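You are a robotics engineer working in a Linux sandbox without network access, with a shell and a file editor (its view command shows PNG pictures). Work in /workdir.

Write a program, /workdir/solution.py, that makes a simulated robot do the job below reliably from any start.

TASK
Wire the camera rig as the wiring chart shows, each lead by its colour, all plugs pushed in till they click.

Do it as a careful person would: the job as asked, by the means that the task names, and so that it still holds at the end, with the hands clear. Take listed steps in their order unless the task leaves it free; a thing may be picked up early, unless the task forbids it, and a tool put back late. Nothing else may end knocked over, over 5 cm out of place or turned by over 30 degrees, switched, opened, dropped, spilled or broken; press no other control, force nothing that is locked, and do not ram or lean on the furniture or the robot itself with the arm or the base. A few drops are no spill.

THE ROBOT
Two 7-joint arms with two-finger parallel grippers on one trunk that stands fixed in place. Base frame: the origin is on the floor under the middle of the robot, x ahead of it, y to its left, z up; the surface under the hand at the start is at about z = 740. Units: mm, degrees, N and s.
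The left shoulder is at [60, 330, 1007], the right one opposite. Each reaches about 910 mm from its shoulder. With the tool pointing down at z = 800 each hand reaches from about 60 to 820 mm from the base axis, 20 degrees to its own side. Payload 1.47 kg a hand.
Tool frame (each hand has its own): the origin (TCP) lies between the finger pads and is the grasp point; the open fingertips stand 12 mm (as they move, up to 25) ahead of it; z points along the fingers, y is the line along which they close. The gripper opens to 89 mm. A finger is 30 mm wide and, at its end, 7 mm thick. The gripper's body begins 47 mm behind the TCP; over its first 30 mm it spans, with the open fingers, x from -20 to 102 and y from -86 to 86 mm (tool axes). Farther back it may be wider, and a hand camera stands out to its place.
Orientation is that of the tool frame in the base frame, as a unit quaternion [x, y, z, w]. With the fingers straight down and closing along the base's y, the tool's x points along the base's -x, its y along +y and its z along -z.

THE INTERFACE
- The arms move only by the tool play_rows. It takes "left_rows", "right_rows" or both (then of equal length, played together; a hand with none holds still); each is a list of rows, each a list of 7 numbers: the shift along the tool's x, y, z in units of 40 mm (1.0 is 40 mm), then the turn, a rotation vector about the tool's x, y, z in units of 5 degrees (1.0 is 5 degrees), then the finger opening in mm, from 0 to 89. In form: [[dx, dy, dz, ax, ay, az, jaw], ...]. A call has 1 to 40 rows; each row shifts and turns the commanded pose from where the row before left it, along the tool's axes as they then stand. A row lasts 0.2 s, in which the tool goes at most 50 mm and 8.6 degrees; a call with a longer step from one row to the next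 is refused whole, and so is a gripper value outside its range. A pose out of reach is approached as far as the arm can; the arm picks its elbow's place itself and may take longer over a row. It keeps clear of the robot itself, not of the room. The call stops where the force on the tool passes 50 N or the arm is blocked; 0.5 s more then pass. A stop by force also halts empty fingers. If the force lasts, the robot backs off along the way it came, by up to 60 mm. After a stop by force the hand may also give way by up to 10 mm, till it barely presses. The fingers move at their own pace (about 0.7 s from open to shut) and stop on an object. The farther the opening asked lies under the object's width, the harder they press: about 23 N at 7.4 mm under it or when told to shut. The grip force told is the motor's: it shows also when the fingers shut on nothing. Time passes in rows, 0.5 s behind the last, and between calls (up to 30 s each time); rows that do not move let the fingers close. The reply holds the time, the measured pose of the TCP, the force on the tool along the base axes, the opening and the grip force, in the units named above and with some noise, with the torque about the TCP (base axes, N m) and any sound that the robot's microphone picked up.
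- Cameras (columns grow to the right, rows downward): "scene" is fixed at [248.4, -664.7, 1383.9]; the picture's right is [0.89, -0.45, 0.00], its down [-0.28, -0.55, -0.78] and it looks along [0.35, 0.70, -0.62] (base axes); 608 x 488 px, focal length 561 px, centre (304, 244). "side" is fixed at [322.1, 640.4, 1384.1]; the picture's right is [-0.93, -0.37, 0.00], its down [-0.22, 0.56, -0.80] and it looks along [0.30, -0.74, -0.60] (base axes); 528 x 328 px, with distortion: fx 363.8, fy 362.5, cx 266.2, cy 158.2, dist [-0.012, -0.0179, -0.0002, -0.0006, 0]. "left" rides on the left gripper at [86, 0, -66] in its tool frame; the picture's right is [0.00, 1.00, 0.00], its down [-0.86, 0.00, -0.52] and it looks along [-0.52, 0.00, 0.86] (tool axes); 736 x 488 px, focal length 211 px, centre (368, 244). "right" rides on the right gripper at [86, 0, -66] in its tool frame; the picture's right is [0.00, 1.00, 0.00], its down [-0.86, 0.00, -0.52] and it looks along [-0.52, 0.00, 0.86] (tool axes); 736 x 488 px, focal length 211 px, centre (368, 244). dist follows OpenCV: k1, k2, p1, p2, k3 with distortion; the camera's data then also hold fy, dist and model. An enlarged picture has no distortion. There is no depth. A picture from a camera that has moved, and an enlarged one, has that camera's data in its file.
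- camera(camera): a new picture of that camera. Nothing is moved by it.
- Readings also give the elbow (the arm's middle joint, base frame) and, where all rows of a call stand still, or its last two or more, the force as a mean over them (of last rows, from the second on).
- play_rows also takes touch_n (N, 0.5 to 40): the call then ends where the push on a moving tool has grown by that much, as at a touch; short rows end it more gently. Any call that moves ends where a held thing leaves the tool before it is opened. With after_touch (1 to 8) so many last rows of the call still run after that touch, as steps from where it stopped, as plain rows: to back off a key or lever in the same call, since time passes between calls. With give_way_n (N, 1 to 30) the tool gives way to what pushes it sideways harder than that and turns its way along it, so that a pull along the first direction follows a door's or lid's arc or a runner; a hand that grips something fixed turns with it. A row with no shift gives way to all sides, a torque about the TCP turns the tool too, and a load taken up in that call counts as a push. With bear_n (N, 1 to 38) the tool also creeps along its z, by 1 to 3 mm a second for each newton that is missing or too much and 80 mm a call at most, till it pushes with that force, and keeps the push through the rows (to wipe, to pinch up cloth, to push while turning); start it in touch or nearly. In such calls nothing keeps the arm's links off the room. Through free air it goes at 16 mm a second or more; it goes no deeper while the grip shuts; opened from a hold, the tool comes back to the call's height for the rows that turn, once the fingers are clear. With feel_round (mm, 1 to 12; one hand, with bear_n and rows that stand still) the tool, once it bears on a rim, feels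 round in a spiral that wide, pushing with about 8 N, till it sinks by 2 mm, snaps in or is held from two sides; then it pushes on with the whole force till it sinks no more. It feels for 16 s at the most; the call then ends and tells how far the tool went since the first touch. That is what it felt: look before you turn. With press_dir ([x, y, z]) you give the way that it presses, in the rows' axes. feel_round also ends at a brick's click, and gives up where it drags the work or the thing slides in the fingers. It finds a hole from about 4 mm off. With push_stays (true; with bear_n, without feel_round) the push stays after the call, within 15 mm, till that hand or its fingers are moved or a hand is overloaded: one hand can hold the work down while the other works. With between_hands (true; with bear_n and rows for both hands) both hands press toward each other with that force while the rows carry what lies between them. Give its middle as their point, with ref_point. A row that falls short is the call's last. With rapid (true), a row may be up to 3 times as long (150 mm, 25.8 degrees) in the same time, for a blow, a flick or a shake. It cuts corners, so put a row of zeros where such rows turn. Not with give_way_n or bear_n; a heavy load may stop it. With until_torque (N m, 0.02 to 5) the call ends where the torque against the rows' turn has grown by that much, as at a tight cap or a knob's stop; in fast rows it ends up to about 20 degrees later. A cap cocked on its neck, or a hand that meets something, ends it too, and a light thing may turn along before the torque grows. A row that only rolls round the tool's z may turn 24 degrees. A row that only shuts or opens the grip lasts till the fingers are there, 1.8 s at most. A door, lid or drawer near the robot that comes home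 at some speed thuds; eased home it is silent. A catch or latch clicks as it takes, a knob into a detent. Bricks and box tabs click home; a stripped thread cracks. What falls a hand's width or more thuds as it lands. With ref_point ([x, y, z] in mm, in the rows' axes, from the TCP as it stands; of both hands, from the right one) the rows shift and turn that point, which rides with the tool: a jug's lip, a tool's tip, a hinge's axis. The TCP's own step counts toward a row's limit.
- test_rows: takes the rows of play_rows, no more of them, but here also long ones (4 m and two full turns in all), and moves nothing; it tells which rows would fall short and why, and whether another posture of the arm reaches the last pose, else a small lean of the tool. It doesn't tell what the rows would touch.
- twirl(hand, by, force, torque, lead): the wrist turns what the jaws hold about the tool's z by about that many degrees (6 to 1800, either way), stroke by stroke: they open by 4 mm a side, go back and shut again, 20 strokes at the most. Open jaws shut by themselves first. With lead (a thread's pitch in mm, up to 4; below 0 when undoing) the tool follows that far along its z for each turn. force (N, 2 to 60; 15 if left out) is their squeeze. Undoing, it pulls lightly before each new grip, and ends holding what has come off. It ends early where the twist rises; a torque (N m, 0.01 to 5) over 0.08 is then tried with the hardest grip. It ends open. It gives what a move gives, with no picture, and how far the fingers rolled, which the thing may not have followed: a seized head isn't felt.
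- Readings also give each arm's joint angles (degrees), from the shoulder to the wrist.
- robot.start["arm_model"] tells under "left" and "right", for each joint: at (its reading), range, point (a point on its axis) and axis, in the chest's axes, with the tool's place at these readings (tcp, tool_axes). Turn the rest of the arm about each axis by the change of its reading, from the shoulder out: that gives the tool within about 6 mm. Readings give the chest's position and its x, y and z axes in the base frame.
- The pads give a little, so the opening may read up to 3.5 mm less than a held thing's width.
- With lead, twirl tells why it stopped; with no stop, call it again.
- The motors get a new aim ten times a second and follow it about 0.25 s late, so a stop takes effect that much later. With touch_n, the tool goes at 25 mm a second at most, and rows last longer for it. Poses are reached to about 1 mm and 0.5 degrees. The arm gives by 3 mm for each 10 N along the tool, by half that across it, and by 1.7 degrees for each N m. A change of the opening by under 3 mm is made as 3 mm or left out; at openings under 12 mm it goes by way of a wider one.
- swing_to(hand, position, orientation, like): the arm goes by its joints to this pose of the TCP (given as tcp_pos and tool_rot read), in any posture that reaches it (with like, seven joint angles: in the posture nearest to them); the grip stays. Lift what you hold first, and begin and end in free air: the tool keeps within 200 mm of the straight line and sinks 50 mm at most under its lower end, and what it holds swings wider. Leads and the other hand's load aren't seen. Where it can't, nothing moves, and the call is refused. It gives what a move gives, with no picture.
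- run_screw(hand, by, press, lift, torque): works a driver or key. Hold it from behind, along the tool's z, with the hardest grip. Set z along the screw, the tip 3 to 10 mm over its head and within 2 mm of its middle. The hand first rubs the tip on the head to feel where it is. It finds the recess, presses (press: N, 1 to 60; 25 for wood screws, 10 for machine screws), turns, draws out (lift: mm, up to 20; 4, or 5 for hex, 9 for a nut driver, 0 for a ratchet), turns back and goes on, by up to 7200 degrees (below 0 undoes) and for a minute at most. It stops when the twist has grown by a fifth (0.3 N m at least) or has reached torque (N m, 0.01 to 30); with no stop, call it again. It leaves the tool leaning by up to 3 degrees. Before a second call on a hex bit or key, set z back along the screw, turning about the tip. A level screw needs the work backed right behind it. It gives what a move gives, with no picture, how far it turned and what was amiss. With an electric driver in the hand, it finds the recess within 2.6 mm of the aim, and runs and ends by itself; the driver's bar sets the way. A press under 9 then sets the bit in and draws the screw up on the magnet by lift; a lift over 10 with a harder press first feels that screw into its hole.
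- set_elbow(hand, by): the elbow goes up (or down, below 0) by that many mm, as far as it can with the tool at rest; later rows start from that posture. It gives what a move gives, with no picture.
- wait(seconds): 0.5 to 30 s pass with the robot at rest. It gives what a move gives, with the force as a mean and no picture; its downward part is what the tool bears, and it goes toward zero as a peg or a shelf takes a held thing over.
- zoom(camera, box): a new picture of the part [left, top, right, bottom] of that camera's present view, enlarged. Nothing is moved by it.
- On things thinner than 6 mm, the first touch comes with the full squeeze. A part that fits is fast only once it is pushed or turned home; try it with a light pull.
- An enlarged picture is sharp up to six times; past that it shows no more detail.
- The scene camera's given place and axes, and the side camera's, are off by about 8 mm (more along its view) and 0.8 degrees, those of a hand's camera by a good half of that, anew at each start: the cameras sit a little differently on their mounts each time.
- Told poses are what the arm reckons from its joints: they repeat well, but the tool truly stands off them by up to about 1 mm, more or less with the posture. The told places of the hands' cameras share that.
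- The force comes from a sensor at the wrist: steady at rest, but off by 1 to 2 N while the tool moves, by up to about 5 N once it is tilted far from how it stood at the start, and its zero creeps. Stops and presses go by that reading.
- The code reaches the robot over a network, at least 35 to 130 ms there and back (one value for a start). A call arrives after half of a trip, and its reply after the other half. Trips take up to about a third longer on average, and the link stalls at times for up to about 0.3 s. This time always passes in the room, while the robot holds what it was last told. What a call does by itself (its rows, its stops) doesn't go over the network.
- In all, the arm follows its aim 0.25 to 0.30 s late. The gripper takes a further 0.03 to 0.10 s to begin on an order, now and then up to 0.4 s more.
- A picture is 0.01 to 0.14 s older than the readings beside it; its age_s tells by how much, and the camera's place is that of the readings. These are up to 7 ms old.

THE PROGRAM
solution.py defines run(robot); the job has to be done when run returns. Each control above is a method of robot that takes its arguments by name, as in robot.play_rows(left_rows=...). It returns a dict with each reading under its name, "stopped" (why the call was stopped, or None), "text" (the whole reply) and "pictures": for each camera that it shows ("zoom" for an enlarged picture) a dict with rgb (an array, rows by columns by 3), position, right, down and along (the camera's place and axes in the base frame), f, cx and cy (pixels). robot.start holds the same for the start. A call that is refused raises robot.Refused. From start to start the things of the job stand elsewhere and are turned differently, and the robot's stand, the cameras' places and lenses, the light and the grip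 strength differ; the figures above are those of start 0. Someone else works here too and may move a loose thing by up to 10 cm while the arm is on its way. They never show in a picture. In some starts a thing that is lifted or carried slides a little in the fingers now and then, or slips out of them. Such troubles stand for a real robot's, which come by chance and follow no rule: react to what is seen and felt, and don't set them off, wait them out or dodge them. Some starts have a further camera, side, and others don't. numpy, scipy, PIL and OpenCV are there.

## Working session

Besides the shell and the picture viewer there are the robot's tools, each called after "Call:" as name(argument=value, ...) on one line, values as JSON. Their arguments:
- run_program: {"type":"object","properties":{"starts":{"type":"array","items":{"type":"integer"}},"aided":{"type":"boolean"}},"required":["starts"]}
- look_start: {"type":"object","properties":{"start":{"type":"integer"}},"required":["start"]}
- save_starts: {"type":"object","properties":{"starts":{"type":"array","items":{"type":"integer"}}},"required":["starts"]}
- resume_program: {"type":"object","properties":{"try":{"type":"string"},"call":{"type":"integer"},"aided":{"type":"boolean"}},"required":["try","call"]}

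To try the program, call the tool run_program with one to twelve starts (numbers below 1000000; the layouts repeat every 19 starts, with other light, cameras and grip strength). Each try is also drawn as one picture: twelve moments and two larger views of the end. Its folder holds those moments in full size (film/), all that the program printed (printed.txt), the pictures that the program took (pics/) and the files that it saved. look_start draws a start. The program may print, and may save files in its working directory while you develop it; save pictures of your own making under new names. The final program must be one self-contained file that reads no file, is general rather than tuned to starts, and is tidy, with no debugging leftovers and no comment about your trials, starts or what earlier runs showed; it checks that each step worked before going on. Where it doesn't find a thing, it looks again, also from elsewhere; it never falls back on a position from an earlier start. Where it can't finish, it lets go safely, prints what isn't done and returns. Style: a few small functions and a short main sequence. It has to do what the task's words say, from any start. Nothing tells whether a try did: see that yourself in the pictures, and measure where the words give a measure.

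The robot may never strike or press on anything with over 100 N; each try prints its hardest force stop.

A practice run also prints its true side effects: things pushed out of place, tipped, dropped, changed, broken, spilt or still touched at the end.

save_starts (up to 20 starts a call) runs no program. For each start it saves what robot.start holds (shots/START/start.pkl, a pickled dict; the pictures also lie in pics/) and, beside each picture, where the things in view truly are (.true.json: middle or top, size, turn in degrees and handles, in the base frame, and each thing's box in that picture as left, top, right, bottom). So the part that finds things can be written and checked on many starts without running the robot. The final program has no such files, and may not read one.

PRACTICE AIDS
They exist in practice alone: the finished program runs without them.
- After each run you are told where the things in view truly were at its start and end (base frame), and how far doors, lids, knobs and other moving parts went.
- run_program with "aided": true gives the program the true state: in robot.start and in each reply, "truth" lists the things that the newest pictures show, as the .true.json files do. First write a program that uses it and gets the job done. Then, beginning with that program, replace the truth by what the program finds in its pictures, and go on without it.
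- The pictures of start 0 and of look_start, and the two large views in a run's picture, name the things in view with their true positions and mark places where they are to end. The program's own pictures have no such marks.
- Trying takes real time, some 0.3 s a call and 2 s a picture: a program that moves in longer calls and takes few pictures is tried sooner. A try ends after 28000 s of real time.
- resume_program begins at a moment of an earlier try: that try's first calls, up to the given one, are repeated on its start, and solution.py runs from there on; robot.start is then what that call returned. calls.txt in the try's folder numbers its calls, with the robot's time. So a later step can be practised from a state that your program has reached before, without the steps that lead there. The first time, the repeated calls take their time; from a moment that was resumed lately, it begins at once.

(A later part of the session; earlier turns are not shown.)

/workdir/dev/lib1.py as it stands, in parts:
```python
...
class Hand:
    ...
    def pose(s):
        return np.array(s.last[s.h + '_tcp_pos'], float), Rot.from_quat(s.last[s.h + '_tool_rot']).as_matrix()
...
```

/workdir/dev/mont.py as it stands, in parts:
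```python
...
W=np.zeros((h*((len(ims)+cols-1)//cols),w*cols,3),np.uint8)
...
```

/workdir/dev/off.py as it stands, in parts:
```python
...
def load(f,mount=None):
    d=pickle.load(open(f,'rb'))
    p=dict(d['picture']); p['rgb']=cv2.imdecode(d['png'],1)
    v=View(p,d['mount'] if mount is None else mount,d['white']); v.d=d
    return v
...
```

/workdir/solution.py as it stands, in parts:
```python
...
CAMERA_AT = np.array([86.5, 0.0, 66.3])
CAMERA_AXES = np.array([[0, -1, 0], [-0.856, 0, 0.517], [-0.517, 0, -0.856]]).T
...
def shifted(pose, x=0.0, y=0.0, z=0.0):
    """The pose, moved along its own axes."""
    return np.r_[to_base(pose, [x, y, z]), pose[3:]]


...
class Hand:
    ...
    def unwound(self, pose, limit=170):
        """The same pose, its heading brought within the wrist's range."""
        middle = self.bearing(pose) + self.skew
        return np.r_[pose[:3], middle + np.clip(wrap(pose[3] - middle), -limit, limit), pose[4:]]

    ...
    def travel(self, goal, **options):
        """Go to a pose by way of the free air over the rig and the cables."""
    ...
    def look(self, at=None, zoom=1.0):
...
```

```bash
cd /workdir; cat > dev/brief.py <<'E'
import sys,glob,re
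for d in sorted(glob.glob(sys.argv[1]),key=lambda s:int(s.split('start')[1])):
    out=[]
    for l in open(d+'/log.txt'):
        m=re.match(r'c(\d+) (.*)',l)
        if 'heard=' in l and 'heard=None' not in l and 'snap' not in l and 'click' not in l: out.append('HEARD:'+l.split('heard=')[1].split('stop')[0].strip()[:20])
        if 'SHORT' in l: out.append('SHORT'+l.split()[1])
        if 'stop=' in l and re.search('blocked|held t|passed|50',l.split('stop=')[1]): out.append('STOP'+l.split()[1]+':'+l.split('stop=')[1][:30].strip())
        if not m: continue
        c,t=m.groups()
        if t.startswith('=='): out.append(f'| {t.split()[1][0]}{c}')
        elif t.startswith('DONE'): out.append('OK')
        elif t.startswith('pull free'): out.append('pull')
        elif t.startswith('aside'): out.append('aside')
        elif t.startswith('carry failed'): out.append('SNAG' if 'True' in t else 'slip')
        elif t.startswith('in?') and not t.startswith('in? 0 0'): out.append('?')
        elif t.startswith('push') and 'False' in t: out.append('p')
        elif t.startswith('inspect') and float(re.search(r'(\d\.\d\d|0) \(',t)[1])<0.45: out.append('unseen')
        elif t.startswith('check'):
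            g=t.split(')')[1].split()
            if g[0] not in('0','1','-1') or g[1]=='True': out.append('chk:'+g[0]+('!' if g[1]=='True' else ''))
        elif t.startswith('crowding') and t.endswith('False'): out.append('NOLATCH')
    print(d.split('_')[1],' '.join(out).replace('| ','|'))
E
python dev/brief.py 'runs/010_*'; cat runs/010_*/printed.txt | head
```

```text
start0 |y49 OK |y81 OK |g110 p SHORT135 OK SHORT137 SHORT138 SHORT139 |g143 OK |b173 pull |b194 OK |b225 OK |o255 OK |o285 OK
start1 |y49 OK |y81 OK |g112 p p OK |g154 OK |b184 aside chk:None |b215 OK |b245 pull |b265 OK |o296 OK |o327 OK
start2 |y49 OK |y83 OK |g113 ? ? ? ? p p ? ? p OK |g172 pull |g192 OK |b223 OK |b252 pull |b273 OK |o303 pull |o323 pull |o343 pull |o363 OK |o395 OK
start3 SHORT29 SHORT32 |y59 aside chk:None |y91 OK |y121 unseen |y125 unseen |y129 unseen |y136 unseen |y140 unseen |y144 unseen |y151 |y162 unseen |y166 unseen |y170 unseen |y174 |y181 unseen |y185 unseen |y192 unseen |y196 unseen |y200 unseen |g207 OK |g237 OK |b272 pull |b292 OK |b322 OK |o354 aside chk:None |o385 aside chk:None |o416 OK |o446 OK chk:None |y501 pull |y522 pull |y542 ? OK
start4 SHORT29 SHORT32 |y59 ? ? ? p p aside chk:None |y111 ? ? ? OK |y153 aside chk:None |y185 OK |g217 ? p OK |g250 ? OK |b282 pull |b302 OK |b333 OK |o363 pull |o383 STOP407:the held thing left the tool; p aside chk:None |o422 pull |o442 OK |o474 OK
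start5 |y49 OK |y79 ? OK |g113 OK |g145 OK |b176 OK |b207 pull |b225 pull HEARD:pop, thud |b245 OK |o274 pull |o294 OK |o324 aside chk:None |o355 OK chk:0! p p chk:0! p p chk:0! p p chk:None! chk:0! p p chk:0! p p chk:0! p p chk:0! p p |g486 pull |g506 OK
start6 |y49 aside chk:None |y81 aside chk:None |y112 OK |y142 STOP159:the force on the tool passed i |y165 SNAG aside SHORT187 chk:None |y194 ? ? OK |g228 ? OK |g262 SHORT282 |g286 OK |b321 OK |b355 OK |o385 OK |o416 pull |o437 OK chk:2 chk:-2
start7 |y49 ? OK |y84 ? OK |g120 p OK |g155 aside |g182 OK |b214 OK |b243 OK |o273 pull |o296 OK |o327 OK
start8 SHORT29 SHORT32 |y59 aside chk:None |y90 ? OK |y125 OK |g154 |g177 |g200 pull |g222 |g245 |g269 pull |g292 |g313 |b335 OK |b365 OK |o396 aside chk:None |o428 OK |o463 OK chk:None chk:None |g518 pull |g538 OK |g570 NOLATCH p p p p aside chk:None |g619 NOLATCH |g641 NOLATCH aside chk:None |g672 OK
start9 |y49 OK |y80 OK |g110 OK |g141 OK |b171 OK |b202 OK |o233 aside chk:None |o264 OK |o297 OK
start10 |y49 OK |y78 OK |g108 OK |g140 OK |b172 OK |b201 pull |b221 OK |o254 pull |o275 OK |o305 OK
start11 |y49 OK |y80 OK |g110 OK |g142 OK |b172 pull |b194 OK |b225 OK |o257 OK |o287 |o308 |o330 pull |o351 OK
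```

View /workdir/runs/010_start0/film.png

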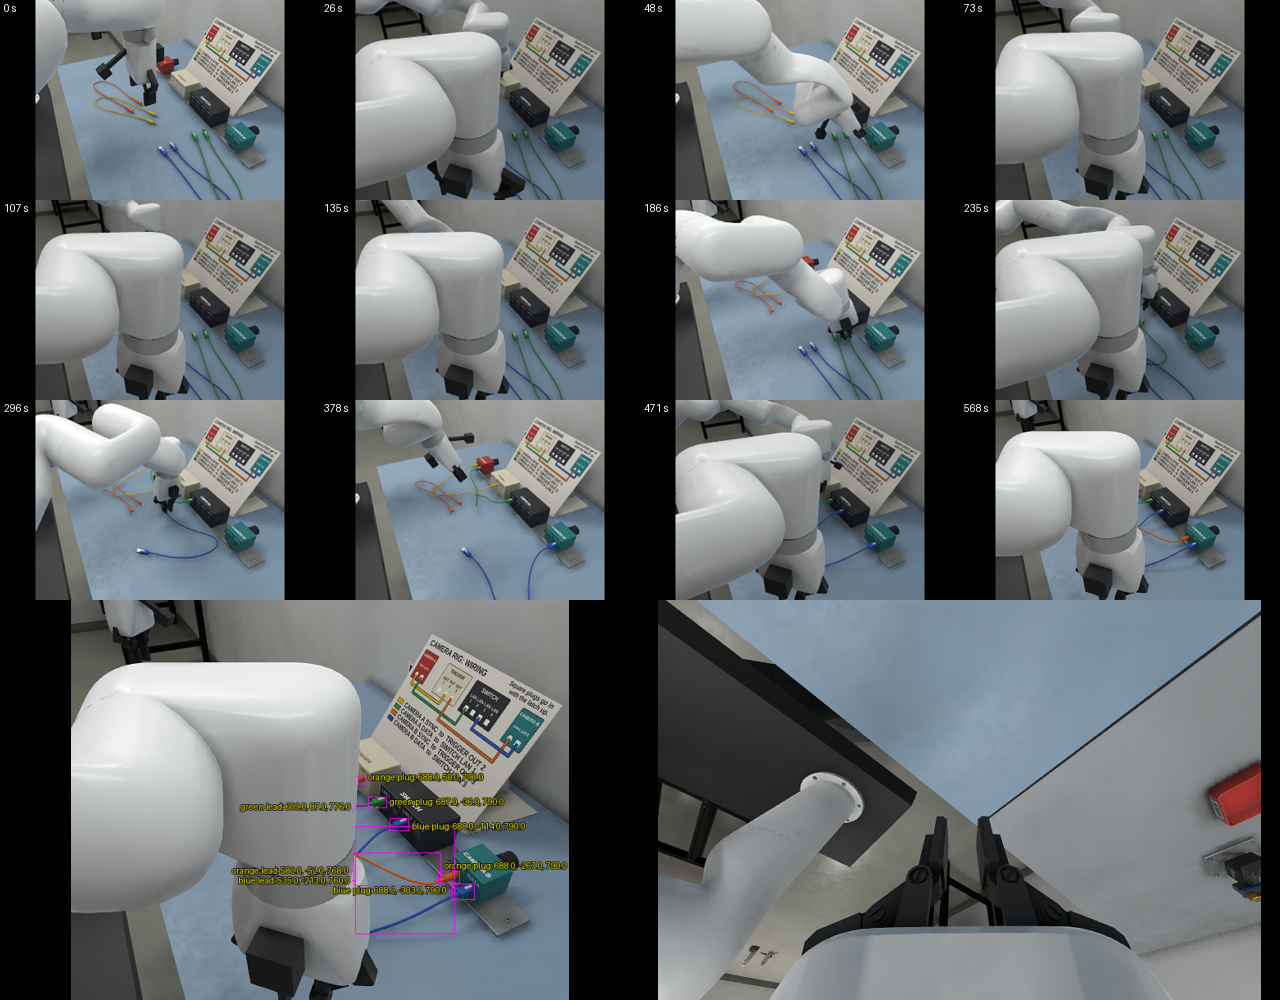

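```bash
cd /workdir; cat > dev/seg.sh <<'E'
#!/bin/sh
# seg.sh dir from to : log lines between call numbers
awk -v a=$2 -v b=$3 '{n=-1; if (match($0,/^c[0-9]+/)) n=substr($0,2,RLENGTH-1)+0; else if (match($0,/call [0-9]+/)) n=substr($0,RSTART+5,RLENGTH-5)+0; if (n>=a && n<=b) print}' runs/$1/log.txt | cut -c1-${4:-230} | sed 's/  */ /g'
E
chmod +x dev/seg.sh; dev/seg.sh 010_start0 125 140; echo; dev/seg.sh 010_start6 142 190; echo;  grep -h -B2 "aside \[" runs/010_*/log.txt | grep -v "^--" | grep -v aside | cut -c1-200 | sed 's/  */ /g'
```

```text
c126 grip -0.42 [ 0. -0.2 2. ] 16.40
c126 held [ 18.6 0. -26.1 0. 3.7 0. ]
 [v025] right call 130 green plug [662.0, -37.0, 812.0] hd 1.0 tilt 91 local [ 6.5 1.1 -24.6]
c130 in hand [ 18.2 0. -25.6 0. 2.8 18. ] 0.95
 call 133 t=203.3 right [674.4, -30.7, 814.2] F=[0.3, -0.3, -0.6] heard=None stop=: the force on the tool changed by as much as was asked; the commanded pose now lies on the row's li
c133 in? 0 0 [-5.4 -0.2 -0. 0. 0.4 -0.3] [ 0.3 -0.3 -0.6]
 call 134 t=205.4 right [674.6, -30.5, 814.2] F=[-1.0, -0.8, -0.4] heard=None stop= the force on the tool changed by as much as was asked; the commanded pose now lies on the row's lin
c134 push 20 False [-24.9 7.7 23.7] [-1. -0.8 -0.4]
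 call 135 t=209.0 right [681.5, -30.4, 813.9] F=[-23.8, -4.7, 5.8] heard=snap stop=
 call 135 SHORT right [698.6 -30.5 814.2 0.8 -2.3 -18.2] [-17.1 0.1 -0.3 -0.3 0.9 -0.1]
c135 push 30 True [-18. 7.8 23.4] [-23.8 -4.7 5.8]
c135 DONE (SWITCH, LAN 1)
 call 137 SHORT right [681. -24.1 833. 0.4 -1.3 -18.4] [ 3.3 -5.5 -16.8 0.3 -0.4 0.6]
 call 138 SHORT right [682.7 -14.7 862.6 0.7 -1.7 -17.8] [ 1.2 -11.8 -31.5 0.2 -0.7 -0. ]
 call 139 SHORT right [683.9 -26.5 865. 1. -2.4 -17.9] [ 0.1 -1. -20.4 0.2 -0.4 -0. ]

 [v028] left call 142 
c142 overview yellow ((1.25, [548.5 134. 746.3 -90. 0. 0. ]), (0.88, [ 562.6 254.2 746.3 -100. 0. 0. ]), (0.77, [567.1 374.8 746.3 100. 0. 0. ]), (0.72, [564.7 377.2 746.3 -20. 0. 0. ]))
c142 == yellow (TRIGGER, OUT 2) [548.5 134. 746.3 -90. 0. 0. ] left
 [v029] left call 146 yellow plug [551.0, 144.0, 747.0] hd 85.0 tilt 90 local [ 89.9 2.5 -111.4]
c146 inspect [549.2 132.8 746.1 -94.6 5.5 0. ] 0.71 (0.71, 0.67)
c146 crowding 4.83 179.74 True
 [v030] left call 150 yellow plug [551.0, 144.0, 747.0] hd 85.0 tilt 90 local [ 8.1 1.9 -106.3]
c150 pick [549.3 132.6 747.6 -94.5 1.2 0.5] 0.74 [ 0.1 -0.2] 4.80
c157 touch 1.10 [-0.6 0. 0.3]
 call 159 t=297.1 left [549.6, 151.5, 769.4] F=[-0.2, -0.3, 0.1] heard=None stop=the force on the tool passed its limit at 50 N (the readings are from after the stop); the commanded
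c159 grip 4.39 [-0.2 -0.3 0.1] 16.60
 [v031] left call 165 
c165 overview yellow ((1.24, [548.5 134. 746.3 -90. 0. 0. ]), (0.92, [ 558.7 253.3 746.3 -110. 0. 0. ]), (0.85, [567.1 373.3 746.3 100. 0. 0. ]), (0.74, [530.3 397. 746.3 140. 0. 0. ]))
c165 == yellow (TRIGGER, OUT 2) [548.5 134. 746.3 -90. 0. 0. ] left
 [v032] left call 169 yellow plug [551.0, 145.0, 746.0] hd 86.0 tilt 90 local [ 88.6 2.6 -112.1]
c169 inspect [549.1 132.9 747.6 -94.2 2.8 0. ] 0.69 (0.69, 0.61)
c169 crowding 0.37 173.54 True
 [v033] left call 173 yellow plug [551.0, 145.0, 746.0] hd 86.0 tilt 90 local [ 6.7 0.1 -107.1]
c173 pick [549.2 132.8 747.7 -94.2 0.5 0. ] 0.74 [0.1 0.2] 4.80
c178 touch 1.00 [-0.4 -0.2 0.2]
c180 grip 4.90 [-0.2 -0.3 0.5] 14.00
c180 held [ 19.1 0. -23.7 0. 0.2 -0. ]
 call 182 t=334.4 left [566.8, 142.5, 835.4] F=[-0.2, 0.0, -0.2] heard=None stop=the force on the tool changed by as much as was asked; the commanded pose now lies on the row's line
c182 carry failed True 14.00 14.00 [-0.2 0. -0.2]
c182 aside [600.1 150. 0. -94.5 0. 0. ]
 call 185 t=343.0 left [604.3, 150.4, 778.9] F=[1.5, 0.0, 3.5] heard=None stop= the force on the tool changed by as much as was asked; the commanded pose now lies on the row's lin
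 call 187 SHORT left [604. 150.4 798.6 -94.1 0.4 0.4] [-3.5 0. -9. -0.3 -0.3 -0.4]

 [v034] right call 203 blue plug [661.0, -302.0, 815.0] hd 0.0 tilt 96 local [ 7.5 -0.5 -19.3]
c203 in hand [ 18. -0. -18.4 0. -6.4 -0.1] 0.96
 [v020] left call 79 yellow plug [657.0, 342.0, 813.0] hd -179.0 tilt 90 local [ 4.5 -0.2 -23.2]
c79 in hand [ 23.4 -0. -18.3 0. -4.8 0. ] 0.67
 [v070] left call 373 orange plug [658.0, 100.0, 817.0] hd -179.0 tilt 90 local [ 3.9 0.5 -19. ]
c373 in hand [ 31.9 -0. 1.5 0. -21.5 -0. ] 0.74
 [v075] left call 404 orange plug [658.0, 99.0, 816.0] hd -180.0 tilt 90 local [ 4.5 -0.4 -20.7]
c404 in hand [ 26.5 -0. -10.8 0. -8.9 -0. ] 0.67
 [v021] left call 99 yellow plug [656.0, 341.0, 813.0] hd -1.0 tilt 95 local [ 1.2 -0.2 -23.3]
c99 in hand [ 14.5 0. -21.5 -0. 2.2 -0. ] 0.88
 [v030] left call 173 yellow plug [659.0, 138.0, 813.0] hd -180.0 tilt 89 local [ 3.1 -0.4 -22.5]
c173 in hand [ 31.5 0. -0.1 0. -22.9 -0. ] 0.69
 [v060] left call 413 
c413 in hand [ 25.3 0. -39.6 -0. 41.2 -0. ] 0.00
 [v051] right call 343 orange plug [658.0, -316.0, 817.0] hd -180.0 tilt 93 local [ 3.7 -0.2 -17.8]
c343 in hand [ 18.9 -0. -4.6 -0. -27.4 0. ] 0.76
 [v017] left call 69 yellow plug [657.0, 294.0, 812.0] hd -180.0 tilt 98 local [ 3.9 0. -22. ]
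c69 in hand [ 32.2 -0. -0.6 -0. -18.2 0. ] 0.75
 [v022] left call 100 yellow plug [655.0, 294.0, 816.0] hd -179.0 tilt 97 local [ 3.6 -0.1 -19. ]
c100 in hand [ 21.2 -0. -4.5 -0. -23.3 0. ] 0.69
 call 182 t=334.4 left [566.8, 142.5, 835.4] F=[-0.2, 0.0, -0.2] heard=None stop=the force on the tool changed by as much as was asked; the commanded pose now lies on the row's line
c182 carry failed True 14.00 14.00 [-0.2 0. -0.2]
c172 grip 4.90 [-0.3 0.3 1.7] 14.40
c172 held [ 19.8 -0. -23.7 0. 0.2 -0. ]
 [v020] left call 78 yellow plug [656.0, 343.0, 817.0] hd -180.0 tilt 90 local [ 3.5 -0.3 -18. ]
c78 in hand [ 24.4 0. 1.8 0. -30.7 0. ] 0.89
 [v063] left call 416 orange plug [657.0, 99.0, 817.0] hd -180.0 tilt 90 local [ 4.1 -1.3 -18.7]
c416 in hand [ 28.2 -0. -2.7 -0. -18.2 0. ] 0.72
 call 606 t=1003.9 left [681.7, 12.1, 812.8] F=[-3.5, 0.4, 0.1] heard=None stop= the force on the tool changed by as much as was asked; the commanded pose now lies on the row's lin
c606 push 30 False [-17.2 -0.6 23.2] [-3.5 0.4 0.1]
 [v099] left call 660 green plug [660.0, 11.0, 813.0] hd -172.0 tilt 89 local [ 6.6 -0.8 -22.7]
c660 in hand [ 4.9 -0. -33.2 0. -0.5 3.9] 0.61
 [v041] left call 252 orange plug [658.0, 50.0, 817.0] hd -180.0 tilt 93 local [ 1.7 -0.5 -19. ]
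c252 in hand [ 25.3 -0. -0.9 -0. -23.1 0. ] 0.89
```

```bash
cd /workdir; ls runs/010_start0 | head -8; sed -n 133,140p runs/010_start0/calls.txt | cut -c1-400; grep -h SHORT runs/010_*/log.txt | sed 's/  */ /g'; dev/seg.sh 010_start3 20 40;  sed -n 158,161p runs/010_start6/calls.txt | cut -c1-400
```

```text
calls.txt
film
film.png
log.txt
pics
printed.txt
solution.py
v001.pkl
133 203.3 s play_rows
134 205.4 s play_rows
135 209.0 s play_rows
136 211.2 s play_rows
137 212.2 s play_rows
138 213.0 s play_rows
139 213.8 s play_rows
140 218.4 s play_rows
 call 135 SHORT right [698.6 -30.5 814.2 0.8 -2.3 -18.2] [-17.1 0.1 -0.3 -0.3 0.9 -0.1]
 call 137 SHORT right [681. -24.1 833. 0.4 -1.3 -18.4] [ 3.3 -5.5 -16.8 0.3 -0.4 0.6]
 call 138 SHORT right [682.7 -14.7 862.6 0.7 -1.7 -17.8] [ 1.2 -11.8 -31.5 0.2 -0.7 -0. ]
 call 139 SHORT right [683.9 -26.5 865. 1. -2.4 -17.9] [ 0.1 -1. -20.4 0.2 -0.4 -0. ]
 call 29 SHORT left [ 692.2 -47.3 877. -165.5 0. 0. ] [-6.9 -0.6 -3.9 -0.6 5.1 0.2]
 call 32 SHORT left [ 677.6 -75.2 869.5 -125.5 20. 0. ] [ 0.7 10.7 1.2 -14.6 -5.6 0.1]
 call 29 SHORT left [ 694.2 -48.8 879.5 -165. 0. 0. ] [-8.8 -1.1 -4.3 -0.2 5.8 0.2]
 call 32 SHORT left [ 680.6 -76.8 871.6 -125. 20. 0. ] [ -1.4 13. 1.2 -16.7 -5.9 -0.1]
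 call 187 SHORT left [604. 150.4 798.6 -94.1 0.4 0.4] [-3.5 0. -9. -0.3 -0.3 -0.4]
 call 282 SHORT left [592.3 -84.3 804. 45.4 -8.3 -0.4] [ -0.8 1.6 -11.3 0.1 0.2 0.3]
 call 29 SHORT left [ 692.7 -45.5 877.2 -165.1 0. 0. ] [-6.9 -1.8 -1.8 -0.2 5.2 0.1]
 call 32 SHORT left [ 678.2 -73.9 869.9 -125.1 20. 0. ] [ 2.5 11.3 1. -16.7 -6.1 -0.1]
 [v006] left call 21 
 [v007] left call 24 
 [v008] left call 28 
 call 29 SHORT left [ 692.2 -47.3 877. -165.5 0. 0. ] [-6.9 -0.6 -3.9 -0.6 5.1 0.2]
 [v009] left call 31 
 call 32 SHORT left [ 677.6 -75.2 869.5 -125.5 20. 0. ] [ 0.7 10.7 1.2 -14.6 -5.6 0.1]
 [v010] left call 34 
c34 left [ 2.6 1.2 1.8 -0.2 0.1 -0.2] {'CAMERA A': array([698.5, 324.3, 789.4, 0. , 0. , 0. ]), 'TRIGGER': array([698.8, 139.3, 789.1, 0. , 0. , 0. ]), 'SWITCH': array([698.6, -45.7, 789.2, 0. , 0. , 0. ])}
 [v011] right call 39 
158 293.7 s play_rows
159 297.1 s play_rows
160 298.5 s play_rows
161 299.7 s play_rows
```

```bash
cd /workdir; grep -h " inspect " runs/010_*/log.txt | python -c "
import sys,re
n=0
for l in sys.stdin:
    m=re.search(r'\((\d\.\d\d), (\d\.\d\d)\)',l)
    if m:
        n+=1
        if float(m[2])>=float(m[1]): print(re.sub(' +',' ',l.strip()))
print(n)"; grep -h "push 30" runs/010_*/log.txt | sed 's/  */ /g'; dev/seg.sh 010_start6 262 284 200
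```

```text
c258 inspect [ 515.9 15.7 746.1 -107. 0.6 -0. ] 0.64 (0.64, 0.64)
c63 inspect [667.6 133. 745.7 76.9 -5. 0. ] 0.76 (0.72, 0.76)
c125 inspect [663.3 282. 746.6 -58.3 2.9 -0. ] 0.42 (0.42, 0.42)
c155 inspect [648.1 305.8 748. 122.9 -4.3 0. ] 0.46 (0.43, 0.46)
c178 inspect [696.6 347.2 746.9 16.4 -10.2 0. ] 0.46 (0.39, 0.46)
c185 inspect [649.3 304.6 747.4 122.8 7.2 0. ] 0.43 (0.40, 0.43)
c196 inspect [650.3 304.7 746.5 119.8 6. 0. ] 0.43 (0.42, 0.43)
c358 inspect [556.4 142.4 745.3 84.8 -4.4 0. ] 0.78 (0.72, 0.78)
c389 inspect [609.6 127.8 745.2 51.5 -4.6 0. ] 0.75 (0.70, 0.75)
c157 inspect [536.7 210.8 747.7 84.7 -4.8 -0. ] 0.74 (0.71, 0.74)
c328 inspect [555.6 -91.9 747.1 91.5 -7. 0. ] 0.74 (0.71, 0.74)
c359 inspect [ 599.3 -135.9 745.4 -107.1 0.4 -0. ] 0.70 (0.70, 0.70)
c53 inspect [627.3 -11.4 746.9 72.3 -6.2 0. ] 0.80 (0.70, 0.80)
c85 inspect [594.5 -59. 746.3 72.3 -5. -0. ] 0.73 (0.70, 0.73)
c277 inspect [510.2 53.1 746.9 101. 6.8 -0. ] 0.64 (0.55, 0.64)
c63 inspect [623.7 92.1 746.4 77.2 -5.9 0. ] 0.79 (0.77, 0.79)
c400 inspect [500.5 115.8 746.1 70.9 -1.9 0. ] 0.79 (0.78, 0.79)
c237 inspect [580.3 64.5 747.7 81.7 -4. 0. ] 0.73 (0.73, 0.73)
158
c135 push 30 True [-18. 7.8 23.4] [-23.8 -4.7 5.8]
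c138 push 30 False [-20.7 4.2 21.9] [-0.5 -0.7 -0.2]
c149 push 30 False [-31.8 5.7 24.3] [-4.7 -0.3 2.4]
c165 push 30 True [-21. 5.1 23.5] [-4. -2.2 2.4]
c94 push 30 False [-20.9 2.4 19.6] [-4.4 0.4 2.1]
c244 push 30 True [-19.5 3.3 22.9] [-2.2 0.3 -1.9]
c391 push 30 False [-15.2 0. 15.6] [-1.1 -1.5 0.6]
c404 push 30 False [-15.4 0. 16.3] [-3.5 -1.1 2.5]
c418 push 30 False [-18.8 0.2 17. ] [-1.4 -1.2 0.5]
c436 push 30 False [-15.6 1.6 17.2] [-5.4 -1.8 2.8]
c452 push 30 False [-15.4 0.3 16.5] [-2.7 1.3 1. ]
c466 push 30 False [-19.1 0.3 17.2] [-2.1 -0.6 -0.3]
c479 push 30 False [-15.6 0.3 16.6] [-1.1 -0.3 -0.4]
c148 push 30 True [-16.7 6.4 22.9] [-4.3 -0.4 1.5]
c595 push 30 False [-17.8 -0.7 23.1] [-0.9 -0.3 -0.7]
c606 push 30 False [-17.2 -0.6 23.2] [-3.5 0.4 0.1]
 [v043] left call 262 
c262 overview green ((1.06, [608.7 -68. 746.3 40. 0. 0. ]), (0.68, [ 599.3 -90.5 746.3 -140. 0. 0. ]), (0.65, [ 526.3 -141.8 746.3 70. 0. 0. ]), (0.62, [ 500.2 -211.7 746
c262 == green (CAMERA A, DATA) [608.7 -68. 746.3 40. 0. 0. ] left
 [v044] left call 266 blue plug [549.0, -85.0, 746.0] hd 66.0 tilt 90 local [ 41. 25.3 -111.9]
c266 inspect [609.1 -64. 746.6 45.6 2.8 -1. ] 0.79 (0.79, 0.56)
c266 crowding 0.00 128.25 True
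 [v045] left call 270 green plug [601.0, -72.0, 746.0] hd 46.0 tilt 90 local [ 6.8 0.6 -110.3]
c270 pick [609.2 -64. 748.5 45.6 0.1 -0.6] 0.74 [-8. -0.3] 4.80
c277 touch 6.21 [-0.3 0.4 1.7]
c278 touch 6.22 [-0.3 0. 2. ]
c280 grip 14.83 [-0.8 0.2 11.1] 3.60
 call 282 SHORT left [592.3 -84.3 804. 45.4 -8.3 -0.4] [ -0.8 1.6 -11.3 0.1 0.2 0.3]
```

```bash
cd /workdir; dev/seg.sh 010_start3 117 152 260 | grep -v "stop="; echo; dev/seg.sh 010_start5 203 245 260; echo; dev/seg.sh 010_start8 150 222 260
```

```text
 [v026] left call 121 blue plug [530.0, 29.0, 746.0] hd 108.0 tilt 90 local [ -56. 9.5 -223.1]
c121 overview yellow ((1.31, [662.5 288.5 746.3 -90. 0. 0. ]), (0.78, [ 609.5 377.5 746.3 -180. 0. 0. ]), (0.67, [657.1 380.8 746.3 100. 0. 0. ]))
c121 == yellow (TRIGGER, OUT 2) [662.5 288.5 746.3 -90. 0. 0. ] left
 [v027] left call 125 
c125 inspect [663.3 282. 746.6 -58.3 2.9 -0. ] 0.42 (0.42, 0.42)
c125 == yellow (TRIGGER, OUT 2) [ 609.5 377.5 746.3 -180. 0. 0. ] left
 [v028] left call 129 
c129 inspect None 0 ()
c129 == yellow (TRIGGER, OUT 2) [657.1 380.8 746.3 100. 0. 0. ] left
 [v029] left call 133 
c133 inspect None 0 ()
 [v030] left call 136 blue plug [530.0, 29.0, 746.0] hd 108.0 tilt 90 local [ -56.1 9. -224.9]
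c136 overview yellow ((1.31, [662.5 288.5 746.3 -90. 0. 0. ]), (0.81, [651.7 385.3 746.3 20. 0. 0. ]), (0.68, [657.1 380.8 746.3 100. 0. 0. ]))
c136 == yellow (TRIGGER, OUT 2) [662.5 288.5 746.3 -90. 0. 0. ] left
 [v031] left call 140 
c140 inspect [663.1 282.4 746.7 -58.6 3. -0. ] 0.43 (0.43, 0.42)
c140 == yellow (TRIGGER, OUT 2) [651.7 385.3 746.3 20. 0. 0. ] left
 [v032] left call 144 
c144 inspect None 0 ()
c144 == yellow (TRIGGER, OUT 2) [657.1 380.8 746.3 100. 0. 0. ] left
 [v033] left call 148 
c148 inspect None 0 ()
 [v034] left call 151 
c151 overview yellow ((1.32, [ 663.1 285.7 746.3 -100. 0. 0. ]), (0.85, [560.8 399.1 746.3 -10. 0. 0. ]), (0.74, [ 614. 365.5 746.3 -180. 0. 0. ]))
c151 == yellow (TRIGGER, OUT 2) [ 663.1 285.7 746.3 -100. 0. 0. ] left

 [v034] right call 207 blue plug [506.0, -35.0, 746.0] hd 87.0 tilt 90 local [ -78.4 -16. -213.2]
c207 overview blue ((1.02, [503.5 -30. 746.3 90. 0. 0. ]), (0.62, [ 401.8 -310.7 746.3 160. 0. 0. ]))
c207 == blue (SWITCH, LAN 3) [503.5 -30. 746.3 90. 0. 0. ] right
 [v035] right call 211 
c211 inspect [507. -22.5 746.3 86.1 0.9 -0.5] 0.87 (0.87, 0.50)
c211 crowding 13.99 113.62 True
c211 pull free (17.95, 95.67, 322.62, 439.08, 105.75, 20.38, 23.95, 27.50, 31.04, 34.56, 38.07, 41.57, 45.05) 17.95 [506.8 -26.5 765. 86.1 0. 0. ] [-49.7 -56.5]
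 call 216 t=355.9 right [508.3, -26.5, 776.5] F=[-0.7, -0.8, 2.2] heard=None stop= the force on the tool changed by as much as was asked; the commanded pose now lies on the row's lin
c217 touch 11.50 [-1. -0.5 1.9]
c218 touch 11.90 [-0.3 0.2 2.1]
 [v036] right call 225 blue plug [512.0, -30.0, 746.0] hd 76.0 tilt 90 local [ -73.6 -9.7 -215.5]
c225 overview blue ((1.06, [513.4 -18.2 746.3 80. 0. 0. ]), (0.63, [ 398.4 -301. 746.3 150. 0. 0. ]))
c225 == blue (SWITCH, LAN 3) [513.4 -18.2 746.3 80. 0. 0. ] right
 [v037] right call 229 blue plug [512.0, -30.0, 746.0] hd 76.0 tilt 90 local [ 87.8 -1.9 -111.9]
c229 inspect [515.4 -17.7 746.7 75.8 0.7 -0.7] 0.86 (0.86, 0.54)
c229 crowding 30.58 97.44 True
c229 pull free (1.69, 80.06, 361.47, 392.71, 58.19, 20.40, 23.99, 27.59, 31.18, 34.77, 38.36, 41.94, 45.51) 1.69 [514.4 -21.6 765. 75.8 0. 0. ] [ 17.2 -93.8]
c234 touch 0.40 [-0.6 -0.6 0.5]
c236 grip 0.41 [-0.4 -0.8 0.3] 14.40
 call 243 t=403.6 right [433.6, -170.3, 971.7] F=[-0.7, -0.5, -0.8] heard=pop, thud stop=
 [v038] right call 245 
c245 overview blue ((1.23, [ 535.3 -113.3 746.3 70. 0. 0. ]), (0.62, [ 398.2 -385.1 746.3 170. 0. 0. ]))
c245 == blue (SWITCH, LAN 3) [ 535.3 -113.3 746.3 70. 0. 0. ] right

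 [v030] left call 154 
c154 overview green ((1.23, [631.3 -81.8 746.3 70. 0. 0. ]), (1.06, [673.3 -95.3 746.3 70. 0. 0. ]))
c154 == green (SWITCH, LAN 1) [673.3 -95.3 746.3 70. 0. 0. ] right
 [v031] right call 159 green plug [668.0, -103.0, 746.0] hd 74.0 tilt 90 local [ 90.7 2.1 -112.3]
c159 inspect [672.2 -92.1 746.9 73.6 0.8 -0.3] 0.93 (0.93, 0.58)
c159 crowding 0.00 0.00 True
 [v032] right call 163 green plug [668.0, -103.0, 746.0] hd 74.0 tilt 90 local [ 6.6 -1. -113. ]
c163 pick [672.1 -92.1 747.4 73.6 0.2 0.1] 0.90 [ 0.2 -20.8] 0
c168 touch -0.62 [-0.4 -0.2 0.7]
c170 grip -1.19 [ 0.1 -0.2 2. ] 16.80
 [v033] left call 177 
c177 overview green ((1.22, [631.3 -80.3 746.3 70. 0. 0. ]), (1.08, [673.3 -95.3 746.3 70. 0. 0. ]))
c177 == green (SWITCH, LAN 1) [673.3 -95.3 746.3 70. 0. 0. ] right
 [v034] right call 182 green plug [668.0, -103.0, 746.0] hd 74.0 tilt 90 local [ 89.8 1.8 -110.7]
c182 inspect [672.2 -92.3 746.3 73.8 2.3 -0.4] 0.93 (0.93, 0.53)
c182 crowding 0.00 0.00 True
 [v035] right call 186 green plug [668.0, -103.0, 746.0] hd 74.0 tilt 90 local [ 7.7 1.9 -113.3]
c186 pick [672.3 -92.3 747.8 73.7 0.6 -1.1] 0.84 [ -0.3 -21.1] 0
c191 touch -0.46 [-0.3 0.1 0.4]
c193 grip -1.02 [-0.8 -0.6 3. ] 16.80
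 [v036] left call 200 
c200 overview green ((1.16, [664.9 -90.2 746.3 80. 0. 0. ]), (1.07, [622.9 -78.2 746.3 80. 0. 0. ]))
c200 == green (SWITCH, LAN 1) [664.9 -90.2 746.3 80. 0. 0. ] right
 [v037] right call 205 green plug [668.0, -103.0, 746.0] hd 74.0 tilt 90 local [ 87.6 -5.9 -111.1]
c205 inspect [671.9 -92. 746. 73.9 1.7 -1.2] 0.92 (0.92, 0.54)
c205 crowding 0.00 0.00 True
c205 pull free (139.20, 142.20, 127.20, 124.20, 106.80, 110.40, 96.00, 99.59, 97.18, 100.78, 92.37, 89.96, 93.56) 89.96 [ 637.1 -229.4 767.7 80.3 -4. -6. ] [-82.7 44.3]
c210 touch 0.01 [-0.5 0. 0.4]
c212 grip -0.03 [-0.3 0. -0.3] 2.90
 call 215 t=357.6 right [555.3, -185.4, 769.1] F=[-0.3, -0.2, 1.0] heard=None stop=: the force on the tool changed by as much as was asked; the commanded pose now lies on the row's li
 [v038] left call 222 
c222 overview green ((1.21, [623.5 -79.8 746.3 50. 0. 0. ]), (0.90, [655.1 -89.5 746.3 30. 0. 0. ]), (0.69, [655. -70.8 746.3 50. 0. 0. ]), (0.63, [ 599.3 -122. 746.3 -140. 0. 0. ]))
c222 == green (SWITCH, LAN 1) [655.1 -89.5 746.3 30. 0. 0. ] right
```

```bash
cd /workdir; cat dev/mont.py; cat > dev/show.py <<'E'
# show.py run v1 v2 ... : montage of saved views -> v/m.png
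import sys,pickle,cv2,numpy as np
run=sys.argv[1]; ims=[]
for a in sys.argv[2:]:
    if '_' in a: run=a; continue
    d=pickle.load(open(f'/workdir/runs/{run}/v{int(a):03d}.pkl','rb')); im=cv2.imdecode(d['png'],1)[:,:,::-1]
    im=cv2.resize(np.ascontiguousarray(im),(600,398),interpolation=cv2.INTER_AREA); cv2.putText(im,f'{run[4:]} v{a}',(5,20),0,0.6,(0,0,255),2); ims.append(im)
c=min(3,len(ims)); W=np.zeros((398*((len(ims)+c-1)//c),600*c,3),np.uint8)
for k,i in enumerate(ims): W[k//c*398:k//c*398+398,k%c*600:k%c*600+600]=i
cv2.imwrite('/workdir/v/m.png',W)
E
python dev/show.py 010_start3 26 27 34 010_start5 36 37 38
```

```text
import sys,pickle,cv2,numpy as np
# usage: mont.py out cols scale files...
out,cols,sc=sys.argv[1],int(sys.argv[2]),float(sys.argv[3]); ims=[]
for f in sys.argv[4:]:
    if f.endswith('.pkl'):
        d=pickle.load(open(f,'rb'))
        im=(list(d['rep']['pictures'].values())[0]['rgb'] if 'rep' in d else cv2.imdecode(d['png'],1))[:,:,::-1].copy()
    else: im=cv2.imread(f)
    im=cv2.resize(im,None,fx=sc,fy=sc,interpolation=cv2.INTER_AREA if sc<1 else cv2.INTER_CUBIC)
    cv2.putText(im,f.split('/')[-1][:-4],(4,14),0,0.45,(0,255,255),1); ims.append(im)
h=max(i.shape[0] for i in ims); w=max(i.shape[1] for i in ims)
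W=np.zeros((h*((len(ims)+cols-1)//cols),w*cols,3),np.uint8)
for k,i in enumerate(ims): W[k//cols*h:k//cols*h+i.shape[0],k%cols*w:k%cols*w+i.shape[1]]=i
cv2.imwrite(out,W)
```

View /workdir/v/m.png

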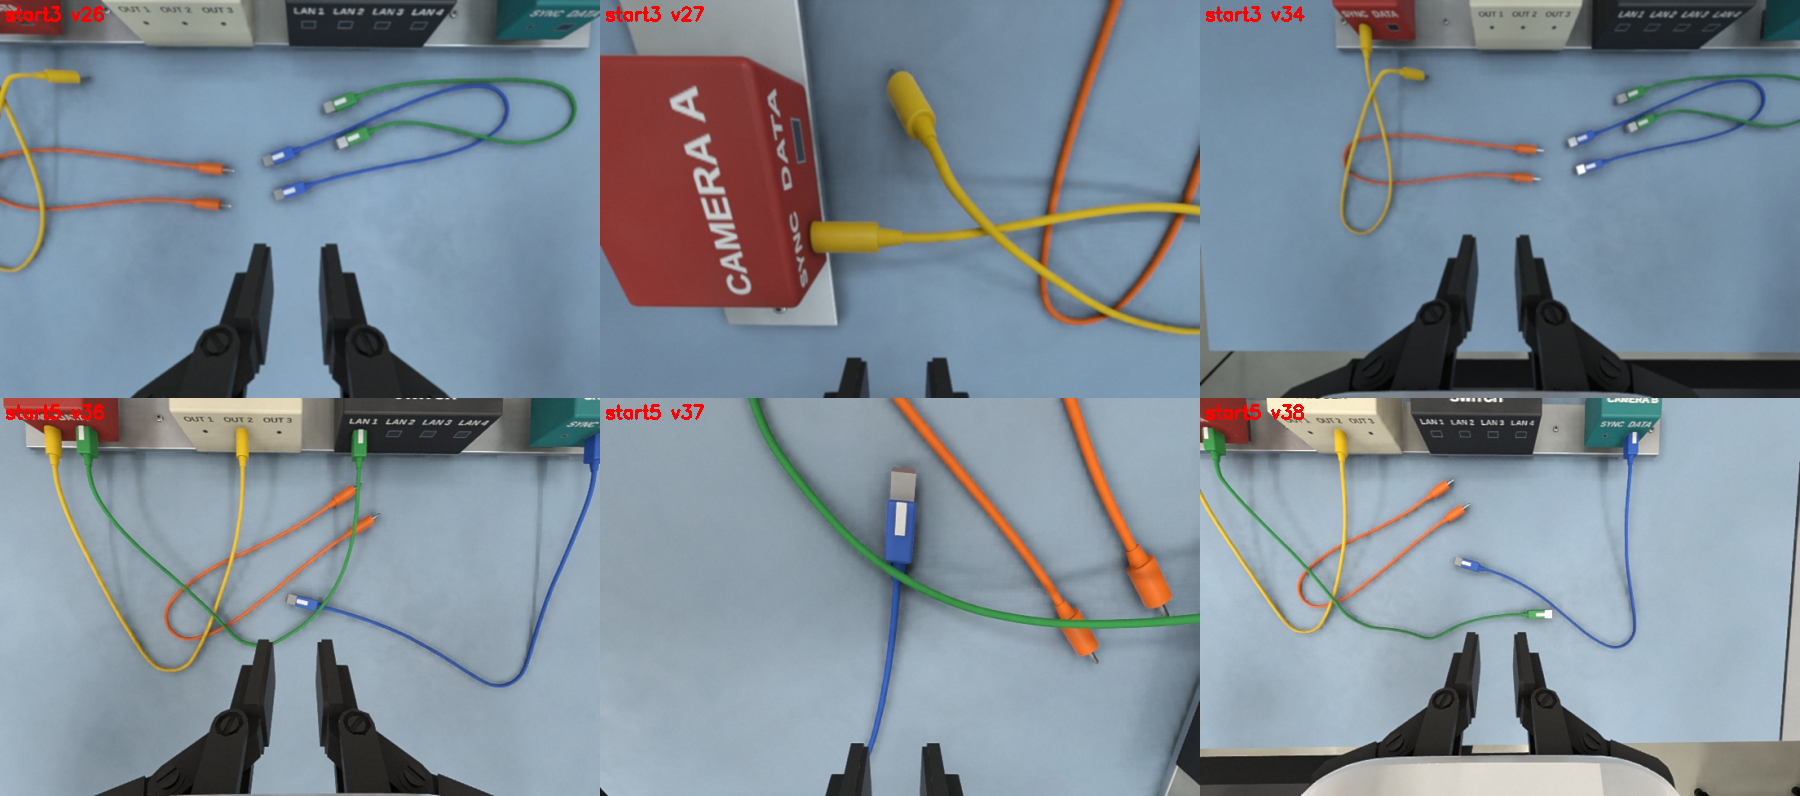

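```bash
cd /workdir; cat > dev/peek.py <<'E'

def run(robot):
    s = robot.start
    pics = {'left': robot.camera(camera='left')['pictures']['left'], 'right': robot.camera(camera='right')['pictures']['right']}
    s.setdefault('pictures', {}).update(pics)
    L, R = Hand(robot, 'left'), Hand(robot, 'right')
    print(R.pose, R.force, R.width)
    robot.camera(camera='scene')
    aim = np.r_[R.pose[:2], R.pose[2] - 10, 100, 50, 0]
    L.travel(L.unwound(shifted(aim, *(-CAMERA_AT - 220 * CAMERA_AXES[:, 2]))))
    L.look(R.pose[:3], zoom=2)
    L.look()
E
cat src/*.py dev/peek.py > solution.py; echo "def note(*a): pass" >> solution.py; dev/seg.sh 010_start8 222 335 200 | grep -v "stop=\|overview\|\[v"; sed -n 236,244p runs/010_start5/calls.txt
```

```text
c222 == green (SWITCH, LAN 1) [655.1 -89.5 746.3 30. 0. 0. ] right
c227 inspect [652.8 -81.2 746.7 45.7 0.9 -1.4] 0.95 (0.95, 0.53)
c227 crowding 0.00 279.11 True
c231 pick [652.8 -81.3 747.1 45.6 0.9 -1.5] 0.94 [-12.1 0.1] 4.80
c236 touch 13.29 [-0.5 -0.1 0.2]
c237 touch 13.26 [-0.5 -0.3 0.4]
c245 == green (SWITCH, LAN 1) [652.2 -83. 746.3 40. 0. 0. ] right
c250 inspect [652.7 -81.1 746.8 45.6 0.7 -1.2] 0.94 (0.94, 0.45)
c250 crowding 0.00 296.24 True
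c254 pick [652.8 -81.2 747. 45.6 0.4 -1. ] 0.92 [-12.2 0.1] 4.80
c260 touch 13.39 [-0.6 0. 0.6]
c261 touch 13.38 [-0.6 0.1 0.5]
c269 == green (SWITCH, LAN 1) [653.7 -81.5 746.3 40. 0. 0. ] right
c274 inspect [652.8 -81.1 746.6 45.5 1. -1.2] 0.93 (0.93, 0.43)
c274 crowding 0.00 298.25 True
c274 pull free (197.45, 288.45, 381.39, 379.89, 173.59, 89.14, 60.31, 27.63, 31.08, 34.62, 38.14, 41.64, 46.43) 31.08 [ 587.1 -161.2 765. 60.3 0. 0. ] [-55.5 36.7]
c280 touch 0.60 [-0.5 0. 0.2]
c282 grip 0.60 [-0.2 0. -0.3] 4.00
c292 == green (SWITCH, LAN 1) [596. -42.4 746.3 60. 0. 0. ] left
c296 inspect [577.9 -40.6 745.9 65.5 1.2 -0. ] 0.78 (0.78, 0.51)
c296 crowding 0.00 277.99 True
c300 pick [578. -40.6 746.8 65.3 0.1 0.1] 0.79 [-0.1 0.2] 4.80
c305 touch 12.50 [-0.1 -0.2 0.2]
c306 touch 12.60 [-0.1 -0.1 0. ]
c313 == green (SWITCH, LAN 1) [597.5 -40.9 746.3 60. 0. 0. ] left
c317 inspect [578.2 -40.7 746. 65.5 1.5 -0. ] 0.75 (0.75, 0.52)
c317 crowding 0.00 238.22 True
c321 pick [578.2 -40.7 746.1 65.3 0.3 -0.7] 0.85 [-0.3 0.1] 4.80
c326 touch 12.30 [-0.4 -0.1 0.1]
c327 touch 12.40 [ 0.1 -0.3 0.3]
c335 == blue (CAMERA B, DATA) [545.5 -94.8 746.3 50. 0. 0. ] right
236 385.7 s play_rows
237 388.3 s play_rows
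238 392.8 s play_rows
239 396.6 s play_rows
240 398.1 s play_rows
241 399.3 s play_rows
242 400.4 s play_rows
243 403.6 s play_rows
244 404.5 s play_rows
```

Call:
resume_program(try="010_start5", call=242, aided=true)

```text
start 5: the program ran to its end; ended at 408 s after 8 calls; force stops 0; side effects: rig green lead is still touched; picture: runs/011_start5/film.png
truly, at the start (base frame, mm): yellow lead middle [591.0, 172.0, 743.0]; yellow plug middle [614.0, 13.0, 746.0], turned -162.0 degrees; yellow plug middle [650.0, 21.0, 746.0], turned -166.0 degrees; green lead middle [582.0, -377.0, 744.0]; green plug middle [583.0, -216.0, 747.0], turned -7.0 degrees; green plug middle [625.0, -221.0, 746.0], turned -8.0 degrees; orange lead middle [545.0, 43.0, 743.0]; orange plug middle [613.0, -104.0, 746.0], turned -147.0 degrees; orange plug middle [650.0, -80.0, 746.0], turned -146.0 degrees; blue lead middle [527.0, -258.0, 743.0]; blue plug middle [473.0, -106.0, 746.0], turned 12.0 degrees; blue plug middle [516.0, -97.0, 746.0], turned 12.0 degrees
truly, at the end (base frame, mm): yellow lead middle [536.0, 145.0, 761.0]; yellow plug middle [688.0, 40.0, 790.0], turned -90.0 degrees; yellow plug middle [688.0, 243.0, 790.0], turned -90.0 degrees; green lead middle [576.0, -2.0, 818.0]; green plug middle [687.0, 207.0, 790.0], turned -89.0 degrees; green plug middle [686.0, -90.0, 792.0], turned -84.0 degrees; orange lead middle [545.0, 43.0, 743.0]; orange plug middle [613.0, -104.0, 746.0], turned -147.0 degrees; orange plug middle [650.0, -80.0, 746.0], turned -146.0 degrees; blue lead middle [495.0, -320.0, 752.0]; blue plug middle [531.0, -124.0, 746.0], turned -16.0 degrees; blue plug middle [688.0, -353.0, 790.0], turned -90.0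 degrees; wiring chart middle [915.0, -43.0, 873.0], turned -92.0 degrees
[ 5.33100000e+02 -1.15800000e+02  8.64600000e+02  7.60316827e+01
 -3.41344915e-01 -1.21419517e-01] [ 5.3  2.3 -3.2] 21.6
```

```bash
cd /workdir; ls runs/011_start5/pics | grep png; python dev/mont.py v/m.png 2 1 $(ls runs/011_start5/pics/*.png | tail -4)
```

```text
283_left.png
284_right.png
285_scene.png
288_zoom.png
290_left.png
```

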